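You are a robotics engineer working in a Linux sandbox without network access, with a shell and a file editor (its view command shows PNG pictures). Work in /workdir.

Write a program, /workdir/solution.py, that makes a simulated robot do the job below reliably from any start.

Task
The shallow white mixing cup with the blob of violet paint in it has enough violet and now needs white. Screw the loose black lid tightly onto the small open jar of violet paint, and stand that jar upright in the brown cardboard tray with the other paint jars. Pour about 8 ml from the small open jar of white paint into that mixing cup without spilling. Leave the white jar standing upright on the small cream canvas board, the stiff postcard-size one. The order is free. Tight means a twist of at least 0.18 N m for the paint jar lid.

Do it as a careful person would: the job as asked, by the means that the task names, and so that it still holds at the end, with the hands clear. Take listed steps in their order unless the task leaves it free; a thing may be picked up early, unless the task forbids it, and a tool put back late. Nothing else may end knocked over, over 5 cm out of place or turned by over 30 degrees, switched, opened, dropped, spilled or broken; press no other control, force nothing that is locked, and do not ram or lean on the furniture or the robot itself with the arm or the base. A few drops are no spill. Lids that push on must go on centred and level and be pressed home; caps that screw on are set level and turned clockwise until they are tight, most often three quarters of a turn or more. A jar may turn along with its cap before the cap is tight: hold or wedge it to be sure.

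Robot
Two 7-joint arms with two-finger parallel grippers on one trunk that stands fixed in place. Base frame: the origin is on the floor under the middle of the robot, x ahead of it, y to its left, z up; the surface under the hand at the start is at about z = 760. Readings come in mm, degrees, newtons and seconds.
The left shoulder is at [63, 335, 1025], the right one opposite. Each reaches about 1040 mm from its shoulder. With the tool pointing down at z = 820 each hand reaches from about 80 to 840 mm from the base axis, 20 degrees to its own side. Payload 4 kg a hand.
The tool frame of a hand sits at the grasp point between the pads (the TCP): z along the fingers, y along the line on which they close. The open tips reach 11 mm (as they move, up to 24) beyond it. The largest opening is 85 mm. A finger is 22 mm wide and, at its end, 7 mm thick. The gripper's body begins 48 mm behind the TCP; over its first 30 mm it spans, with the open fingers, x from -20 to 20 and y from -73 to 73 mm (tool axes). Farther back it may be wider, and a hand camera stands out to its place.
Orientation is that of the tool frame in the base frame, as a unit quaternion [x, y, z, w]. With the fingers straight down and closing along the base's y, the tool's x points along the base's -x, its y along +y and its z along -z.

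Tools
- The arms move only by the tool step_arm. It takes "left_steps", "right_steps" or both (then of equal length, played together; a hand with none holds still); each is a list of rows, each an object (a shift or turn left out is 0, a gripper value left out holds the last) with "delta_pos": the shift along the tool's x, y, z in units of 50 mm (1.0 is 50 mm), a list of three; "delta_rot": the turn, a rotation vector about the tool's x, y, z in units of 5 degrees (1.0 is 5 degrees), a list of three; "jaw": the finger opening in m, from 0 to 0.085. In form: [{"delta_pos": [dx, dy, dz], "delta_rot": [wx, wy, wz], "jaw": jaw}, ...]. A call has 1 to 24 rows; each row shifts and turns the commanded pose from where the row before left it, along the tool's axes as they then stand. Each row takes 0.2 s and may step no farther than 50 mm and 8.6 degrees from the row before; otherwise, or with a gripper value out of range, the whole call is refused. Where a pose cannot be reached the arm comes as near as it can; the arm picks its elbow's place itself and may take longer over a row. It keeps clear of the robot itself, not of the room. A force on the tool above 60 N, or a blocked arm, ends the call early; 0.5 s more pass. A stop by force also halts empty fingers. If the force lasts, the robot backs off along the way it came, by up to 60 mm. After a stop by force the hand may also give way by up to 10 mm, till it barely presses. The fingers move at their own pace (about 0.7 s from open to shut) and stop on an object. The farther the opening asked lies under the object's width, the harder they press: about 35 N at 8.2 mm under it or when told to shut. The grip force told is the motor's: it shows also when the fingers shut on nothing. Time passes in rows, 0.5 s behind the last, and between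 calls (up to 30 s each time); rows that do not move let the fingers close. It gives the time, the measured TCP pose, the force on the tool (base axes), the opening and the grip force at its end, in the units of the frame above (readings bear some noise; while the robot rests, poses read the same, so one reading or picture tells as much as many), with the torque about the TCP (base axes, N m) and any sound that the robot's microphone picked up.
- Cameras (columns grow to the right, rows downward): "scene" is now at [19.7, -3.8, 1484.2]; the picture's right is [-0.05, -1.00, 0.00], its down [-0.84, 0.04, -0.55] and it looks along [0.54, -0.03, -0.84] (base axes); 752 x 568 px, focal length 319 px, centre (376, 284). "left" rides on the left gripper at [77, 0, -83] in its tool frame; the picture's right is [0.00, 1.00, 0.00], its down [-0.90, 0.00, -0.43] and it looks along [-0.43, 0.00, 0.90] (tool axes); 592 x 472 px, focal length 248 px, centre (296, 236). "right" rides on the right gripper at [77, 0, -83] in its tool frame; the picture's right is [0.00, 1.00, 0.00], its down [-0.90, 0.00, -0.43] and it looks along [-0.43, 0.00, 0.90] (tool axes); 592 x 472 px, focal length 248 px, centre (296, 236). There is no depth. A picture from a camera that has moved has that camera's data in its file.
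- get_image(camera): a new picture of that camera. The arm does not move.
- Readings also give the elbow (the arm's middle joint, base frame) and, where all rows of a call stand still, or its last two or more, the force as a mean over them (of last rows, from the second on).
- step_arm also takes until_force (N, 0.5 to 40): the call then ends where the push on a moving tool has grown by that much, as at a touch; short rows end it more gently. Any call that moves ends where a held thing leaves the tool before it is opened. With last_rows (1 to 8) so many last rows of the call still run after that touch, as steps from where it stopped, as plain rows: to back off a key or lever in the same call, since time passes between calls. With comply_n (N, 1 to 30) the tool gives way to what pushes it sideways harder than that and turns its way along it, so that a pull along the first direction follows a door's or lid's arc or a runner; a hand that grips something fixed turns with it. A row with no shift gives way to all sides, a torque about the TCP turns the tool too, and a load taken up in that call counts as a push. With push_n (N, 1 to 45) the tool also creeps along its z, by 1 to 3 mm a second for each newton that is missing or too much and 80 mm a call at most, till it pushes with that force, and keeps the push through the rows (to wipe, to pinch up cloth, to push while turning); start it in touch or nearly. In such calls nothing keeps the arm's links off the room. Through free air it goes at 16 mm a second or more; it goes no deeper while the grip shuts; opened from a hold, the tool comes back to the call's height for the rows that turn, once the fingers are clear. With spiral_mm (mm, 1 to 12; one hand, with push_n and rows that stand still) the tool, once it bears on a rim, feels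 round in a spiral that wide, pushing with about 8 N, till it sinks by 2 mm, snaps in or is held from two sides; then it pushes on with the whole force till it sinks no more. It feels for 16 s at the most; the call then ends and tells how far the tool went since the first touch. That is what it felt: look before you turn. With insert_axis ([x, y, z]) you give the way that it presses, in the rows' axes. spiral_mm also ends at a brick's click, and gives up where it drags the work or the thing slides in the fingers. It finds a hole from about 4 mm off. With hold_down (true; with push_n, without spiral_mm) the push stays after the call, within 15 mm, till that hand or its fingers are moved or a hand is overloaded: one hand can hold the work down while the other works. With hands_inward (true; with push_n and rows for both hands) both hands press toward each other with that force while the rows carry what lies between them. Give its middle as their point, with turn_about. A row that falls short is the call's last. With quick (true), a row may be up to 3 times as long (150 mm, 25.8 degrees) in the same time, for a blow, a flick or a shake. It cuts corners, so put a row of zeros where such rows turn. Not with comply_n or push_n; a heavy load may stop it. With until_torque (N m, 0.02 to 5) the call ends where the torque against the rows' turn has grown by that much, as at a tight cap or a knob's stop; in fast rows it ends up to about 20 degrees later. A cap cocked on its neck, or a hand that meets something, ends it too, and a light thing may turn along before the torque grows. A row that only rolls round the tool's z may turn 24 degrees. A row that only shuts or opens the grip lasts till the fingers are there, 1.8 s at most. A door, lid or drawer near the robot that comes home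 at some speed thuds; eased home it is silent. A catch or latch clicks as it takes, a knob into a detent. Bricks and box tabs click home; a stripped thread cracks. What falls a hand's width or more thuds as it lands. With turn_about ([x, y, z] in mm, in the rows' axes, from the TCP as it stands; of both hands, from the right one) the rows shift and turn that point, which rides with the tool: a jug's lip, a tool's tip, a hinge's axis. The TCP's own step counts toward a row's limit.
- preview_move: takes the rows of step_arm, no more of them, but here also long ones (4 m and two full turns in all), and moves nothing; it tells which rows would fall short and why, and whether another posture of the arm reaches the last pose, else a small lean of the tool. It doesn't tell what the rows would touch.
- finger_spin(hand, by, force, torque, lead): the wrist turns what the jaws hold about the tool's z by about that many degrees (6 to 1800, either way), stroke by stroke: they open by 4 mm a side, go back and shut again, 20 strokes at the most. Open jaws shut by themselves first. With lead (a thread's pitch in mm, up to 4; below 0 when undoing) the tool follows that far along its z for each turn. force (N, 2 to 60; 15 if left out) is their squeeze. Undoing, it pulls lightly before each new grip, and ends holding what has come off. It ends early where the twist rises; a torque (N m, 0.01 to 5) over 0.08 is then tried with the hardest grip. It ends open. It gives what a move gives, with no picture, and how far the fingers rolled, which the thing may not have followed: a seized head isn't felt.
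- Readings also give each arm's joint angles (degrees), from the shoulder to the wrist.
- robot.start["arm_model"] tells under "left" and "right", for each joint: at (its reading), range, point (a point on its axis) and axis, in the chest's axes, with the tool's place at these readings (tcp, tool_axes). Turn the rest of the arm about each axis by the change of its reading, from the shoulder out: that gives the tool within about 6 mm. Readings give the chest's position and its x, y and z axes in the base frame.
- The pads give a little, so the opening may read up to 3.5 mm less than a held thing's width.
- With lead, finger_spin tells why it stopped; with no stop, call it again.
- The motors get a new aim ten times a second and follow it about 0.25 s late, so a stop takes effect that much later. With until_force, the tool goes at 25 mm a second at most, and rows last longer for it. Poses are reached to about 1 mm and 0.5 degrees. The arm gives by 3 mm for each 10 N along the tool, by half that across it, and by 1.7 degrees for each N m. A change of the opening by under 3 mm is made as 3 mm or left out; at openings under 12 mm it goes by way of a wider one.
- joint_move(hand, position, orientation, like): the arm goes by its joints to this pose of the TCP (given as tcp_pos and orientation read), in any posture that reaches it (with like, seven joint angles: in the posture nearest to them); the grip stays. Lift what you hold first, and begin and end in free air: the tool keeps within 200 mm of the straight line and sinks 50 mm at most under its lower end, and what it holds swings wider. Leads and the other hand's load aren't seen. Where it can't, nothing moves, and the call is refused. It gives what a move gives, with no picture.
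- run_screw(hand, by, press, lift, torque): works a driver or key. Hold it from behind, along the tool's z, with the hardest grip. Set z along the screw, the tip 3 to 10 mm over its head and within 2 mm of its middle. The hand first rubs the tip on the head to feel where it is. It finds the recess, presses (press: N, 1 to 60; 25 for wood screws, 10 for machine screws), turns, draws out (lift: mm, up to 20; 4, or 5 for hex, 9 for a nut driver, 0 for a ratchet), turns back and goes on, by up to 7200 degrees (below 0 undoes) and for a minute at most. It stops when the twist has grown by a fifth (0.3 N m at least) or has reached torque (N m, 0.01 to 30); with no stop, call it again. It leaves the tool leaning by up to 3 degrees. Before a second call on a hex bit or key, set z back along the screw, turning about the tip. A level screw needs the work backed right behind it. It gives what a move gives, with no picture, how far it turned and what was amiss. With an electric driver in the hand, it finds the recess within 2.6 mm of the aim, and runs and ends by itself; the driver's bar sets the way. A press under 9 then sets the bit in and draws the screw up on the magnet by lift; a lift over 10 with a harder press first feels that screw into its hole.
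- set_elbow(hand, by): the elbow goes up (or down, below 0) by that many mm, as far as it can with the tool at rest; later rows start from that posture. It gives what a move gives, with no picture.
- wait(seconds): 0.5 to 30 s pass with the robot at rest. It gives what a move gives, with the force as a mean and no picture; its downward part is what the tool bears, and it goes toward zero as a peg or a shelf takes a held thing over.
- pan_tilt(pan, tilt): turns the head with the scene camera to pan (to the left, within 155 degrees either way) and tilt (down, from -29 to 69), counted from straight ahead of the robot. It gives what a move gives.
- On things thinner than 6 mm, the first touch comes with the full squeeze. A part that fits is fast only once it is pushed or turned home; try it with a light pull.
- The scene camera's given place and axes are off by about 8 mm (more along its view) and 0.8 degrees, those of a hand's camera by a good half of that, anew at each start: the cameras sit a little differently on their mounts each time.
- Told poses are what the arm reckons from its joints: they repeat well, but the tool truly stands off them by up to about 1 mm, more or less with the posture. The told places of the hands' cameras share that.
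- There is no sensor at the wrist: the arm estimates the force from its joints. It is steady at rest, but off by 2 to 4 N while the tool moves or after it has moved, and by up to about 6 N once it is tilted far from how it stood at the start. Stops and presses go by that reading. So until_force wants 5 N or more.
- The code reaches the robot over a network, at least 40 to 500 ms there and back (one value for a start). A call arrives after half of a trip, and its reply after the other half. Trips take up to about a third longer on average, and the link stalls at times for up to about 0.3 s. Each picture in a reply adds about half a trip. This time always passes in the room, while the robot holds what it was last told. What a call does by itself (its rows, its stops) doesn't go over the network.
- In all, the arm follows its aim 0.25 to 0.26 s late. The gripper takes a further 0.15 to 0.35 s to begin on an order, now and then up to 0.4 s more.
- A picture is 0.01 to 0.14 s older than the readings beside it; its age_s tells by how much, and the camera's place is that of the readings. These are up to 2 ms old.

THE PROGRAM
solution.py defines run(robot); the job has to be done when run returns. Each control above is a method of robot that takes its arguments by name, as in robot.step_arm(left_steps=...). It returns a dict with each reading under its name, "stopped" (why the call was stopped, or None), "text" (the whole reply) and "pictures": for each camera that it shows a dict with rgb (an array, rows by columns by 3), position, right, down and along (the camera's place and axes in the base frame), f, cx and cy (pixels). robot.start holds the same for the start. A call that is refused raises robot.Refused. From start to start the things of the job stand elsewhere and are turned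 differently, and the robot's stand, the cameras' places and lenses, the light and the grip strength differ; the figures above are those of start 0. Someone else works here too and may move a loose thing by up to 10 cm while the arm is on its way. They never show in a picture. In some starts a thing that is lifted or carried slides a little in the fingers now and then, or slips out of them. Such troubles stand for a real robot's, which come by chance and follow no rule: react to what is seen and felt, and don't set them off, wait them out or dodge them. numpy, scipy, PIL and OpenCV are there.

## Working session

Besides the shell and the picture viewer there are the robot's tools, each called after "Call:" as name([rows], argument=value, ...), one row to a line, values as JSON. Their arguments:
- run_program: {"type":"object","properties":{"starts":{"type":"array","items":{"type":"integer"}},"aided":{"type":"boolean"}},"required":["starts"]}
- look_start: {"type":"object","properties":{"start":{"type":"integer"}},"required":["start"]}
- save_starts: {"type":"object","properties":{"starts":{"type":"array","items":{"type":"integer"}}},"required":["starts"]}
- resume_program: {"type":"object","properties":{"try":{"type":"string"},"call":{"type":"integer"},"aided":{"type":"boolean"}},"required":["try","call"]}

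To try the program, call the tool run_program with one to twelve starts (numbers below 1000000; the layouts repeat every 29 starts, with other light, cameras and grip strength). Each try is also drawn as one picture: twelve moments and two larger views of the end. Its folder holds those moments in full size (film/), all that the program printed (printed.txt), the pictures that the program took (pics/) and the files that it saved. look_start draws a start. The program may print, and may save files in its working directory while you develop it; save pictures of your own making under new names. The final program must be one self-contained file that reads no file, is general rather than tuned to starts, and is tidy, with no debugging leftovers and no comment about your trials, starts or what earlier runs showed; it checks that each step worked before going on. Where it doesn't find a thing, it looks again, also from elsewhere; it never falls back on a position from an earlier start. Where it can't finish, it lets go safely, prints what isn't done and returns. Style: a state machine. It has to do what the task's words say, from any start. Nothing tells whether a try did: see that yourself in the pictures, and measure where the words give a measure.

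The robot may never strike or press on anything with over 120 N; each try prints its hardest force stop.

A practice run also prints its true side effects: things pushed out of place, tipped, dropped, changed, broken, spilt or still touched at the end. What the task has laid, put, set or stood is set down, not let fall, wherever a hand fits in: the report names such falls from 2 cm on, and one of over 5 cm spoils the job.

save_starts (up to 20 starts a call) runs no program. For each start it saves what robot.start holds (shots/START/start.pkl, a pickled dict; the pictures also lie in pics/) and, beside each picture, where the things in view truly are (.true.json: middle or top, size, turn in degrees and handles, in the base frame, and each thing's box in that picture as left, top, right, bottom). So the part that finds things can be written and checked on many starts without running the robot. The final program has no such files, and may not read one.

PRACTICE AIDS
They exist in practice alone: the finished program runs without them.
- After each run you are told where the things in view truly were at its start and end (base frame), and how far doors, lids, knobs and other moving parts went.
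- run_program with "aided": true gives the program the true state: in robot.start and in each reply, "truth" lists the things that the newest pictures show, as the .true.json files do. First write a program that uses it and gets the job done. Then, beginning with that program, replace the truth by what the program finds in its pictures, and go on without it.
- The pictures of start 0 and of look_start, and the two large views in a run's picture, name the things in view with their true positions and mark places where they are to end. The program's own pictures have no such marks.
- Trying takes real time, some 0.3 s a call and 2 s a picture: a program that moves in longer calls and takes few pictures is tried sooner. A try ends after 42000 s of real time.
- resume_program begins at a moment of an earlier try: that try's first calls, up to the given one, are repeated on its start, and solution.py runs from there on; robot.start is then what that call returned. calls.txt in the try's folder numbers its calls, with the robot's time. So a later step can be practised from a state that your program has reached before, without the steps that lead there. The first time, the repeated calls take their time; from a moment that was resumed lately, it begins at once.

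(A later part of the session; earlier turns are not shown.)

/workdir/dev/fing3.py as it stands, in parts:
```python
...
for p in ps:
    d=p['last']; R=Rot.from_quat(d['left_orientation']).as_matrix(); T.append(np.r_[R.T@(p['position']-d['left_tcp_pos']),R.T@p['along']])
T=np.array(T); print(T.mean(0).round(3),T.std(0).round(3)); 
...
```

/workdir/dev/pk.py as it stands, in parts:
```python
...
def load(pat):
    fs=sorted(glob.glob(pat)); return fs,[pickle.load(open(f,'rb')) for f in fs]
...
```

```bash
mkdir -p /workdir/src; cd /workdir; cat > src/a_head.py <<'E'
"""Cap the violet paint jar and put it in the tray; pour white paint into the mixing cup.

The right hand holds the violet jar on the table while the left hand screws the lid on.
The left hand then stands that jar in the tray, pours from the white jar while its camera
measures the pool in the cup, and leaves the white jar on the canvas board.

Lengths are in mm and angles in degrees unless a name says otherwise. A pose is a pair
(position, rotation matrix) in the base frame; most geometry takes whole arrays of them.
"""
from collections import Counter, namedtuple

import cv2
import numpy as np
from scipy import ndimage
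from scipy.optimize import least_squares
from scipy.spatial.transform import Rotation

TABLE = 760.0
UP = np.array([0.0, 0.0, 1.0])
HANDS = ("left", "right")

# Round things as stacks of circles (radius, height), boxes as (length, width, height).
JAR = np.array([(14.5, 0), (15.5, 2), (15.5, 8), (15.5, 14), (15.5, 20), (15.3, 25),
                (12.6, 30), (12.6, 34), (12.3, 38)])
LID = np.array([(14.5, 0), (14.5, 5), (14.3, 10)])
CAPPED = np.vstack([JAR[:6], LID + (0, 29.5)])
CUP = np.array([(29.0, 0), (32.0, 10), (36.0, 20), (42.5, 28), (42.5, 30)])
ROUND = {"violet": JAR, "white": JAR, "capped": CAPPED, "lid": LID, "cup": CUP}
BOXES = {"tray": (215.0, 110.0, 18.0), "board": (150.0, 100.0, 4.0)}


class Setback(Exception):
    """A step did not work; the job looks at the table afresh and goes on from there."""


# ------------------------------------------------------------------------------ geometry

def heading(azimuth):
    """Level unit vectors at these azimuths."""
    a = np.radians(azimuth)
    return np.stack([np.cos(a), np.sin(a), np.zeros_like(a)], -1)


def azimuth_of(vector):
    return np.degrees(np.arctan2(vector[..., 1], vector[..., 0]))


def tool_axes(azimuth, lean):
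    """Fingers leaning from straight down toward the azimuth, with the camera on that side."""
    ahead = heading(azimuth)
    lean = np.radians(np.asarray(lean, float))[..., None]
    z = np.sin(lean) * ahead - np.cos(lean) * UP
    x = np.cos(lean) * ahead + np.sin(lean) * UP
    return np.stack([x, np.cross(z, x), z], -1)


def turned(rotvec):
    return Rotation.from_rotvec(rotvec).as_matrix()


def turn_between(first, second):
    """Rotation vector (radians, base axes) that takes one orientation to another."""
    return Rotation.from_matrix(second @ np.swapaxes(first, -1, -2)).as_rotvec()


def at_height(xy, height):
    """Points that lie so high over the table."""
    xy = np.asarray(xy, float)[..., :2]
    return np.concatenate([xy, np.zeros_like(xy[..., :1]) + TABLE + height], -1)


def length(vector):
    return np.linalg.norm(vector, axis=-1)


def tip_depth(opening):
    """How far the fingertips reach beyond the TCP at this opening."""
    return 24.3 - 57.0 + np.sqrt(57.0 ** 2 - (opening / 2 - 6.0) ** 2)


def disc(diameter):
    size = int(diameter) | 1
    return cv2.getStructuringElement(cv2.MORPH_ELLIPSE, (size, size))


def opened(mask, diameter):
    return cv2.morphologyEx(mask.astype(np.uint8), cv2.MORPH_OPEN, disc(diameter)) > 0


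def grown(mask, diameter):
    return cv2.dilate(mask.astype(np.uint8), disc(diameter)) > 0


def grid(low, high, step):
    """Array [i, j] of the points (x_i, y_j) between two corners."""
    axes = [np.arange(a, b + step / 2, step) for a, b in zip(low, high)]
    return np.stack(np.meshgrid(*axes, indexing="ij"), -1)


E
cat > src/b_vision.py <<'E'
# -------------------------------------------------------------------------------- vision

# Straight outline edges of the open gripper's one half, in the tool frame.
GRIPPER_EDGES = np.array([
    [(12.2, -71.8, -53.1), (11.7, -73.9, -41.3)], [(7.2, -64.3, -32.9), (7.6, -59.1, -31.3)],
    [(6.8, -55.9, -24.3), (6.9, -55.6, -6.7)], [(10.7, -46.6, 7.3), (10.3, -42.7, 7.7)],
    [(4.6, -42.5, 10.5), (-6.5, -42.5, 10.5)], [(-10.9, -42.5, 2.9), (-10.9, -42.5, -25.2)],
    [(10.6, -15.4, -48.9), (10.6, -9.2, -48.9)], [(10.5, -8.7, -48.7), (10.6, -3.7, -49.9)]])
TABLE_AREA = ((150.0, -560.0), (1070.0, 560.0))
COLOURS = ("seen", "table", "pale", "violet", "dark", "brown")


def pixels(image, uv):
    """Bilinear samples of an image at the points uv; zero outside it."""
    flat = np.clip(np.nan_to_num(uv.reshape(-1, 2), nan=-9), -9, 9999).astype(np.float32)
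    count = len(flat)
    sheet = np.resize(flat, (count // 1024 + 1, 1024, 2))
    values = cv2.remap(image, sheet, None, cv2.INTER_LINEAR)
    return values.reshape(-1, *image.shape[2:])[:count].reshape(*uv.shape[:-1], *image.shape[2:])


def peaks(strength, offsets):
    """Offset and height of each row's highest peak; the height is 0 if it lies at an end."""
    rows = np.arange(len(strength))
    best = strength.argmax(1)
    k = np.clip(best, 1, len(offsets) - 2)
    before, top, after = strength[rows, k - 1], strength[rows, k], strength[rows, k + 1]
    shift = np.clip(0.5 * (before - after) / np.minimum(before - 2 * top + after, -1e-6), -1, 1)
    return offsets[k] + shift * (offsets[1] - offsets[0]), top * (best == k)


def told_camera(picture):
    """The camera's pose as the robot tells it; the axes are right, down and along."""
    axes = np.column_stack([picture["right"], picture["down"], picture["along"]])
    return np.array(picture["position"], float), Rotation.from_matrix(axes).as_matrix()


def calibrate_mount(pictures, mount):
    """A hand camera's true pose in the tool frame, from where the open gripper shows."""
    edges = np.concatenate([GRIPPER_EDGES, (GRIPPER_EDGES * (1, -1, 1))[:, ::-1]])
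    share = np.linspace(0.08, 0.92, 6)[:, None]
    points = (edges[:, None, 0] * (1 - share) + edges[:, None, 1] * share).reshape(-1, 3)
    greys = [cv2.GaussianBlur(p["rgb"].max(2).astype(np.float32), (0, 0), 0.8) for p in pictures]
    focal, centre = pictures[0]["f"], np.array([pictures[0]["cx"], pictures[0]["cy"]]) - 0.5

    def pose(error):
        return mount[0] + error[:3], turned(np.radians(error[3:])) @ mount[1]

    def project(where, error):
        place, axes = pose(error)
        local = (where - place) @ axes
        return centre + focal * local[..., :2] / local[..., 2:]

    error = np.zeros(6)
    along = project(edges[:, 1], error) - project(edges[:, 0], error)
    outward = np.repeat(along[:, ::-1] * (1, -1) / length(along)[:, None], len(share), 0)
    shifts = np.mgrid[-12:13, -12:13, -14:15:2].reshape(3, -1).T
    uv = project(points - shifts[:, None], error)
    contrast = 0
    for grey in greys:
        inner, outer = pixels(grey, uv - 2 * outward), pixels(grey, uv + 2 * outward)
        contrast += np.clip((outer - inner) / (outer + inner + 20), -0.1, 0.35).mean(1)
    error[:3] = shifts[contrast.argmax()]
    for reach in (4, 3, 2):
        start = project(points, error)
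        offsets = np.arange(-reach, reach + 0.1, 0.5)
        line = start[:, None] + outward[:, None] * offsets[:, None]
        step = 0.5 * outward[:, None]
        found = [peaks(pixels(g, line + step) - pixels(g, line - step), offsets) for g in greys]

        def misfit(e):
            moved = ((project(points, e) - start) * outward).sum(1)
            each = [(offset - moved) * (height > 10) for offset, height in found]
            return np.concatenate(each + [e[3:] * np.sqrt(len(greys))])

        error = least_squares(misfit, error, loss="cauchy", f_scale=0.4).x
    return pose(error)


class View:
    """A picture with its camera's pose, its colour classes, and the robot masked out."""

    def __init__(self, picture, camera, hidden=()):
        self.place, self.axes = camera
        self.focal = picture["f"]
        self.centre = np.array([picture["cx"], picture["cy"]]) - 0.5
        self.rgb = cv2.GaussianBlur(picture["rgb"].astype(np.float32) / 255, (0, 0), 0.6)
        seen = np.ones(self.rgb.shape[:2], np.uint8)
        for solid in hidden:
            ahead = solid[(solid - self.place) @ self.axes[:, 2] > 5]
            if len(ahead) > 2:
                hull = cv2.convexHull(self.project(ahead).round().astype(np.int32))
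                cv2.fillConvexPoly(seen, hull, 0)
        seen = seen > 0
        hue, saturation, value = cv2.split(cv2.cvtColor(self.rgb, cv2.COLOR_RGB2HSV))
        table = (abs(hue - 197) < 16) & (saturation > 0.62) & (value > 0.1)
        self.level = np.median(value[table & seen]) if (table & seen).sum() > 500 else 0.65
        value = value / self.level
        classes = {
            "seen": seen,
            "table": table,
            "pale": (saturation < 0.3) & (value > 0.56),
            "violet": (abs(hue - 258) < 27) & (saturation > 0.35),
            "dark": (saturation < 0.42) & (value < 0.52),
            "brown": (abs(hue - 40) < 20) & (saturation > 0.27) & (value > 0.12),
        }
        self.mask = {name: (classes[name] & seen).astype(np.float32) for name in COLOURS}
        # Tint, which a shadow leaves as it is, and a little brightness.
        total = self.rgb.sum(2, keepdims=True) + 0.1 * self.level
        self.tone = np.dstack([self.rgb / total, 0.16 * np.log(total)])

    def project(self, points):
        local = (points - self.place) @ self.axes
        return self.centre + self.focal * local[..., :2] / np.maximum(local[..., 2:], 1e-3)

    def sample(self, image, xy, height=0.0):
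        """What an image of this view shows at points so high over the table."""
        return pixels(image, self.project(at_height(xy, height)))

    def share(self, colour, xy, height=0.0):
        return self.sample(self.mask[colour], xy, height)

    def spread(self, height):
        """By how much a level shape at this height looks larger on the table behind it."""
        above = self.place[2] - TABLE
        return above / np.maximum(above - height, 1.0)

    def behind(self, xy, height):
        """The point of the table that a raised point hides."""
        return self.place[:2] + (xy - self.place[:2]) * np.asarray(self.spread(height))[..., None]

    def grain(self, xy):
        """About how many mm of the table a pixel covers there."""
        ray = at_height(xy, 0) - self.place
        return length(ray) / self.focal * np.sqrt(length(ray) / abs(ray[..., 2]))


def round_outline(view, xy, circles, count=36):
    """Outline of an upright round thing as thrown on the table: points and outward normals."""
    centres = view.behind(np.asarray(xy)[..., None, :], circles[:, 1])
    radii = circles[:, 0] * view.spread(circles[:, 1])
    middle = (centres[..., :1, :] + centres[..., -1:, :]) / 2
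    rays = heading(np.arange(count) * 360 / count)[:, :2]
    along = np.einsum("...ci,ri->...rc", centres - middle, rays)
    half_chord = (radii ** 2 - ((centres - middle) ** 2).sum(-1))[..., None, :] + along ** 2
    reach = np.where(half_chord > 0, along + np.sqrt(np.maximum(half_chord, 0)), 0)
    points = middle + reach.max(-1)[..., None] * rays
    normals = points - np.take_along_axis(centres, reach.argmax(-1)[..., None], -2)
    return points, normals / length(normals)[..., None]


def box_outline(view, place, size, count=14):
    """The same for a box at place = (x, y, yaw)."""
    points, normals = [], []
    for side in range(4):
        normal, along = heading(place[2] + 90.0 * np.array([side, side + 1]))[:, :2]
        middle = place[:2] + normal * size[side % 2] / 2
        line = middle + np.outer(np.linspace(-0.44, 0.44, count) * size[1 - side % 2], along)
        faces_camera = (view.place[:2] - middle) @ normal > 0
        points.append(view.behind(line, 0.0 if faces_camera else size[2]))
        normals.append(np.tile(normal, (count, 1)))
    return np.concatenate(points), np.concatenate(normals)


def outline(view, kind, place):
    if kind in BOXES:
        return box_outline(view, place, BOXES[kind])
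    return round_outline(view, place, ROUND[kind])


def fit_outline(view, shape, guess, reaches=(7.0, 3.5, 2.0), image=None, least=0.05):
    """Move the outline shape(parameters) onto the picture's edges.

    Gives the parameters, the share of the visible outline that lies on an edge, and the
    share of the outline that is visible.
    """
    image = view.tone if image is None else image
    best = np.array(guess, float)
    for reach in reaches:
        start, normals = shape(best)
        grain = view.grain(start.mean(0))
        offsets = np.linspace(-1, 1, 21) * (reach + grain)
        line = start[:, None] + normals[:, None] * offsets[:, None]
        step = 1.2 * grain * normals[:, None]
        change = length(view.sample(image, line + step) - view.sample(image, line - step))
        offset, height = peaks(change * (1 - 0.4 * np.linspace(-1, 1, 21) ** 2), offsets)
        visible = np.minimum(view.share("seen", line + step), view.share("seen", line - step))
        visible = visible.min(1) > 0.99
        weight = visible * (height > least) * np.minimum(height / (3 * least), 1)
        before = best

        def misfit(p):
            moved = ((shape(p)[0] - start) * normals).sum(1)
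            return np.r_[(offset - moved) * weight, 0.05 * (p - before)]

        fit = least_squares(misfit, best, loss="soft_l1", f_scale=0.5 * grain, diff_step=1e-5)
        best = fit.x
    close = abs(fit.fun[:len(weight)]) < (1.0 + grain) * weight
    return best, close.sum() / max(visible.sum(), 1), visible.mean()


def round_likeness(view, kind, xy):
    """How much this view shows that round thing at the points xy (0 to 1), and its weight."""
    circles = ROUND[kind]
    top = circles[-1, 1]
    points, normals = round_outline(view, xy, circles, 24)
    gap = 2.0 + 1.2 * view.grain(xy)[:, None, None]
    inner, outer = points - gap * normals, points + gap * normals
    visible = view.share("seen", inner) * view.share("seen", outer) > 0.99

    def around(values):
        return (values * visible).sum(1) / np.maximum(visible.sum(1), 1)

    def patch(colour, radius, height):
        spots = np.concatenate([heading(np.arange(0, 360, 45) + 22 * k)[:, :2] * radius * k / 2
                                for k in (1, 2)])
        where = xy[:, None] + spots
        return (view.share(colour, where, height).sum(1)
                / np.maximum(view.share("seen", where, height).sum(1), 4))

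    contrast = length(view.sample(view.tone, inner) - view.sample(view.tone, outer))
    edge = around(np.clip(contrast / 0.12, 0, 1))
    if kind == "cup":
        rim = around(view.share("pale", inner) * (1 - view.share("pale", outer)))
        score = (rim + edge) / 2 * np.minimum(patch("violet", 20, 2) / 0.12, 1)
    elif kind == "violet":
        score = patch("violet", 9, top) * (1 - around(view.share("violet", outer))) * (1 + edge) / 2
    elif kind == "white":
        plain = around(np.maximum(view.share("table", outer), view.share("pale", outer)))
        body = 1 - around(view.share("table", inner))
        score = patch("pale", 9, top) * patch("pale", 8, top / 2) ** 0.5 * edge * plain * body
    else:
        score = patch("dark", 11, top) * (1 - around(view.share("dark", outer))) * edge
        if kind == "lid":
            score = score * around(view.share("dark", inner)) ** 0.5
    weight = np.clip(visible.mean(1) * 2.5 - 1, 0, 1) * view.share("seen", xy, top)
    return score, weight / view.grain(xy)


def find_round(views, kind, area, step, allowed):
    """The likeliest place of a round thing in the area, and its likeness."""
    cells = grid(*area, step).reshape(-1, 2)
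    cells = cells[allowed(cells)]
    colour = {"violet": "violet", "white": "pale", "cup": "pale"}.get(kind, "dark")
    radius, top = ROUND[kind][-1]
    probes = heading(np.arange(0, 360, 60))[:, :2] * (radius - 6)
    promising = np.zeros(len(cells), bool)
    for view in views:
        promising |= view.share(colour, cells[:, None] + probes, top).sum(1) > 3.5
    cells = cells[promising]
    if not len(cells):
        return None, 0.0
    scores, weights = np.stack([round_likeness(view, kind, cells) for view in views], 1)
    likeness = (scores * weights).sum(0) / (weights.sum(0) + 0.03)
    return cells[likeness.argmax()], likeness.max()


def find_box(views, kind, area, step, allowed):
    """The likeliest (x, y, yaw) of the tray or the board in the area, and its likeness."""
    long, wide, high = BOXES[kind]
    cells = grid(np.subtract(area[0], long / 2), np.add(area[1], long / 2), step)
    seen, own, fill = np.zeros((3,) + cells.shape[:2], np.float32)
    for view in views:
        weight = 1 / view.grain(cells) ** 2
        seen += weight * view.share("seen", cells, high / 2)
        own += weight * view.share("brown" if kind == "tray" else "pale", cells, high / 2)
        if kind == "tray":
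            fill += weight * (view.mask["seen"] > 0).any() * (
                view.share("seen", cells, high / 2) - view.share("table", cells, high / 2))
        else:
            rough = cv2.morphologyEx(view.rgb.min(2), cv2.MORPH_GRADIENT, disc(5)) / view.level
            fill += weight * view.sample(view.mask["pale"] * (rough < 0.14), cells, high)
    own, fill = own / (seen + 1e-6), fill / (seen + 1e-6)
    seen = (seen > 1e-4).astype(np.float32)
    wanted = allowed(cells) & np.all((cells >= area[0]) & (cells <= area[1]), -1)
    reach = step * np.ceil((np.hypot(long, wide) / 2 + 15) / step)
    kernel_cells = grid((-reach, -reach), (reach, reach), step)

    def mean(image, region):
        kernel = (region / region.sum()).astype(np.float32)
        cover = cv2.filter2D(seen, -1, kernel, borderType=cv2.BORDER_CONSTANT)
        total = cv2.filter2D(image, -1, kernel, borderType=cv2.BORDER_CONSTANT)
        return total / np.maximum(cover, 0.4)

    best = (None, 0.0)
    for yaw in np.arange(0.0, 180.0, 5.0):
        u, v = np.moveaxis(kernel_cells @ heading([yaw, yaw + 90])[:, :2].T, -1, 0)
        beyond = np.maximum(abs(u) - long / 2, abs(v) - wide / 2)
        inner, outer = abs(beyond + 9) < 6, abs(beyond - 8) < 5
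        if kind == "tray":
            score = (mean(own, inner) - mean(own, outer)) * mean(fill, beyond < -8)
        else:
            sides = np.array([mean(own, inner & side) - mean(own, outer & side) for side in (
                u > long / 2 - 15, -u > long / 2 - 15, v > wide / 2 - 15, -v > wide / 2 - 15)])
            score = (sides.mean(0) + sides.min(0)) / 2 * mean(fill, beyond < -14) ** 3
        score = score * wanted
        if score.max() > best[1]:
            best = (np.r_[cells.reshape(-1, 2)[score.argmax()], yaw], score.max())
    return best


def beyond_edge(kind, place, xy):
    """How far points lie outside a thing's footprint (below zero: inside)."""
    offset = xy[..., :2] - place[:2]
    if kind in ROUND:
        return length(offset) - ROUND[kind][:, 0].max()
    local = abs(offset @ heading([place[2], place[2] + 90])[:, :2].T)
    local = local - np.array(BOXES[kind][:2]) / 2
    return length(np.maximum(local, 0)) + np.minimum(local.max(-1), 0)


def find(views, kind, known, near=None, within=0.0):
    """Where a thing is, on the whole table or near a point; None if the views don't show it."""
    area = TABLE_AREA if near is None else (near[:2] - within, near[:2] + within)

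    def allowed(cells):
        free = np.ones(cells.shape[:-1], bool)
        for other, place in known.items():
            if other != kind and other != "board" and (kind, other) != ("capped", "tray"):
                free &= beyond_edge(other, place, cells) > 8
        return free

    search = find_box if kind in BOXES else find_round
    place, likeness = search(views, kind, area, 4.0 if near is None else 3.0, allowed)
    if likeness < 0.4:
        return None
    view = max(views, key=lambda v: v.share("seen", outline(v, kind, place)[0]).mean() ** 3
               / v.grain(place[:2]))
    return fit_outline(view, lambda p: outline(view, kind, p), place)[0]


E
cat > dev/t_find.py <<'E'
import sys,pickle,json,time
exec(open('src/a_head.py').read()+open('src/b_vision.py').read())
def gripper_solids(w,pose):
    tip=tip_depth(w); out=[]
    def box(x,y,z): return np.array(np.meshgrid(x,y,z)).reshape(3,-1).T
    for s in(1,-1):
        out.append(box((-12.5,12.5),(s*(w/2-1),s*(w/2+14)),(tip+1,tip-40)))
        out.append(np.vstack([box((-20,20),(s*(w/2),s*(w/2+33)),(tip-38,tip-50)),box((-20,20),(s*8,s*70),(-56,))]))
    out.append(box((-20,14),(-40,40),(-47,-60)))
    return [pose[0]+o@pose[1].T for o in out]
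N=dict(tray='paint tray',cup='mixing cup',board='postcard-size canvas board',violet='violet paint jar',lid='paint jar lid',white='white paint jar')
ERR={k:[] for k in N}
for s in range(32):
    d=pickle.load(open(f'shots/{s}/start.pkl','rb')); views=[]; tr=[]
    t0=time.time()
    for h in HANDS:
        p=d['pictures'][h]; P=np.array(d[h+'_tcp_pos']); R=Rotation.from_quat(d[h+'_orientation']).as_matrix()
        c=told_camera(p); m=calibrate_mount([p],(R.T@(c[0]-P),R.T@c[1]))
        views.append(View(p,(P+R@m[0],R@m[1]),gripper_solids(85,(P,R))))
    for c in('scene','left','right'): tr+=json.load(open(f'shots/{s}/pics/000_{c}.true.json'))['things']
    known={};o=[]
    for k,n in N.items():
        T=[np.array(t.get('centre',t.get('top'))) for t in tr if t['name']==n]; T=[t for t in T if t[2]<790]
        f=find(views,k,known)
        if f is not None: known[k]=f
        vis=max(v.share('seen',T[0][:2],10) for v in views) if T else -1
        if f is None: o.append(f'{k} none{"!" if vis>.5 else ""}')
        elif T:
            e=f[:2]-T[0][:2]; ERR[k].append(e)
            if length(e)>4: o.append(f'{k} {e.round()}{"!" if vis>.5 else ""}')
    print(s,round(time.time()-t0,1),' | '.join(o))
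for k,e in ERR.items():
    e=np.array(e); e=e[length(e)<10]; print(k,len(e),e.mean(0).round(1),e.std(0).round(1))
E
python3 dev/t_find.py
```

```text
Traceback (most recent call last):
  File "/workdir/dev/t_find.py", line 26, in <module>
    vis=max(v.share('seen',T[0][:2],10) for v in views) if T else -1
        ~~~^^^^^^^^^^^^^^^^^^^^^^^^^^^^^^^^^^^^^^^^^^^^
  File "/workdir/dev/t_find.py", line 26, in <genexpr>
    vis=max(v.share('seen',T[0][:2],10) for v in views) if T else -1
            ~~~~~~~^^^^^^^^^^^^^^^^^^^^
  File "<string>", line 220, in share
  File "<string>", line 217, in sample
  File "<string>", line 118, in pixels
TypeError: reshape() takes exactly 1 argument (0 given)
```

```bash
cd /workdir; ls -la . src dev runs; cat src/a_head.py
```

```text
.:
total 40
drwxr-xr-x  8 agent agent 4096 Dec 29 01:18 .
drwxr-xr-x 22 root  root  4096 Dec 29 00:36 ..
drwxr-xr-x  2 agent agent 4096 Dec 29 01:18 dev
drwxr-xr-x  2 agent agent 4096 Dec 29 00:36 pics
drwxr-xr-x  7 agent agent 4096 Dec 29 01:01 runs
drwxr-xr-x 34 agent agent 4096 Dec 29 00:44 shots
-rw-r--r--  1 agent agent 4909 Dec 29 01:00 solution.py
drwxr-xr-x  2 agent agent 4096 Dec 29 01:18 src
drwxr-xr-x  3 agent agent 4096 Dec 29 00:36 start0

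dev:
total 15096
drwxr-xr-x 2 agent agent    4096 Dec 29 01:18 .
drwxr-xr-x 8 agent agent    4096 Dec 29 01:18 ..
-rw-r--r-- 1 agent agent    3200 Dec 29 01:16 E.npy
-rw-r--r-- 1 agent agent     608 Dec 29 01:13 S.npy
-rw-r--r-- 1 agent agent     512 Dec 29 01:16 S2.npy
-rw-r--r-- 1 agent agent 2036903 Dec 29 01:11 a.png
-rw-r--r-- 1 agent agent 2523475 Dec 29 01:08 b.png
-rw-r--r-- 1 agent agent    1437 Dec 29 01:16 col.py
-rw-r--r-- 1 agent agent    1737 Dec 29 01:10 dome.py
-rw-r--r-- 1 agent agent    1142 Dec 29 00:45 e1.py
-rw-r--r-- 1 agent agent    1820 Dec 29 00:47 e2.py
-rw-r--r-- 1 agent agent    1945 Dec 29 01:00 e3.py
-rw-r--r-- 1 agent agent    1081 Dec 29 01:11 fing.py
-rw-r--r-- 1 agent agent    4070 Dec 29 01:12 fing2.py
-rw-r--r-- 1 agent agent    4129 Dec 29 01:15 fing3.py
-rw-r--r-- 1 agent agent    1667 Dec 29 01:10 kin.py
-rw-r--r-- 1 agent agent    2964 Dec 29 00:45 lib0.py
-rw-r--r-- 1 agent agent 3523009 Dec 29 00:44 m0.png
-rw-r--r-- 1 agent agent 3597130 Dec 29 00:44 m1.png
-rw-r--r-- 1 agent agent 3679535 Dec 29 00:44 m2.png
-rw-r--r-- 1 agent agent     753 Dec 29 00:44 mont.py
-rw-r--r-- 1 agent agent     569 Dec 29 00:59 pk.py
-rw-r--r-- 1 agent agent    1860 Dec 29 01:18 t_find.py
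-rw-r--r-- 1 agent agent     975 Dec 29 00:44 tab.py

runs:
total 28
drwxr-xr-x 7 agent agent 4096 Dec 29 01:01 .
drwxr-xr-x 8 agent agent 4096 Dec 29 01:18 ..
drwxr-xr-x 4 agent agent 4096 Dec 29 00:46 003_start0
drwxr-xr-x 4 agent agent 4096 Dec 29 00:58 004_start8
drwxr-xr-x 4 agent agent 4096 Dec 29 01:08 005_start37
drwxr-xr-x 4 agent agent 4096 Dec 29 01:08 005_start66
drwxr-xr-x 4 agent agent 4096 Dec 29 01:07 005_start8

src:
total 28
drwxr-xr-x 2 agent agent  4096 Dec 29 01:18 .
drwxr-xr-x 8 agent agent  4096 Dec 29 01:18 ..
-rw-r--r-- 1 agent agent  3434 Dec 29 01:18 a_head.py
-rw-r--r-- 1 agent agent 16271 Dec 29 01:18 b_vision.py
"""Cap the violet paint jar and put it in the tray; pour white paint into the mixing cup.

The right hand holds the violet jar on the table while the left hand screws the lid on.
The left hand then stands that jar in the tray, pours from the white jar while its camera
measures the pool in the cup, and leaves the white jar on the canvas board.

Lengths are in mm and angles in degrees unless a name says otherwise. A pose is a pair
(position, rotation matrix) in the base frame; most geometry takes whole arrays of them.
"""
from collections import Counter, namedtuple

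import cv2
import numpy as np
from scipy import ndimage
from scipy.optimize import least_squares
from scipy.spatial.transform import Rotation

TABLE = 760.0
UP = np.array([0.0, 0.0, 1.0])
HANDS = ("left", "right")

# Round things as stacks of circles (radius, height), boxes as (length, width, height).
JAR = np.array([(14.5, 0), (15.5, 2), (15.5, 8), (15.5, 14), (15.5, 20), (15.3, 25),
                (12.6, 30), (12.6, 34), (12.3, 38)])
LID = np.array([(14.5, 0), (14.5, 5), (14.3, 10)])
CAPPED = np.vstack([JAR[:6], LID + (0, 29.5)])
CUP = np.array([(29.0, 0), (32.0, 10), (36.0, 20), (42.5, 28), (42.5, 30)])
ROUND = {"violet": JAR, "white": JAR, "capped": CAPPED, "lid": LID, "cup": CUP}
BOXES = {"tray": (215.0, 110.0, 18.0), "board": (150.0, 100.0, 4.0)}


class Setback(Exception):
    """A step did not work; the job looks at the table afresh and goes on from there."""


# ------------------------------------------------------------------------------ geometry

def heading(azimuth):
    """Level unit vectors at these azimuths."""
    a = np.radians(azimuth)
    return np.stack([np.cos(a), np.sin(a), np.zeros_like(a)], -1)


def azimuth_of(vector):
    return np.degrees(np.arctan2(vector[..., 1], vector[..., 0]))


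def tool_axes(azimuth, lean):
    """Fingers leaning from straight down toward the azimuth, with the camera on that side."""
    ahead = heading(azimuth)
    lean = np.radians(np.asarray(lean, float))[..., None]
    z = np.sin(lean) * ahead - np.cos(lean) * UP
    x = np.cos(lean) * ahead + np.sin(lean) * UP
    return np.stack([x, np.cross(z, x), z], -1)


def turned(rotvec):
    return Rotation.from_rotvec(rotvec).as_matrix()


def turn_between(first, second):
    """Rotation vector (radians, base axes) that takes one orientation to another."""
    return Rotation.from_matrix(second @ np.swapaxes(first, -1, -2)).as_rotvec()


def at_height(xy, height):
    """Points that lie so high over the table."""
    xy = np.asarray(xy, float)[..., :2]
    return np.concatenate([xy, np.zeros_like(xy[..., :1]) + TABLE + height], -1)


def length(vector):
    return np.linalg.norm(vector, axis=-1)


def tip_depth(opening):
    """How far the fingertips reach beyond the TCP at this opening."""
    return 24.3 - 57.0 + np.sqrt(57.0 ** 2 - (opening / 2 - 6.0) ** 2)


def disc(diameter):
    size = int(diameter) | 1
    return cv2.getStructuringElement(cv2.MORPH_ELLIPSE, (size, size))


def opened(mask, diameter):
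    return cv2.morphologyEx(mask.astype(np.uint8), cv2.MORPH_OPEN, disc(diameter)) > 0


def grown(mask, diameter):
    return cv2.dilate(mask.astype(np.uint8), disc(diameter)) > 0


def grid(low, high, step):
    """Array [i, j] of the points (x_i, y_j) between two corners."""
    axes = [np.arange(a, b + step / 2, step) for a, b in zip(low, high)]
    return np.stack(np.meshgrid(*axes, indexing="ij"), -1)
```

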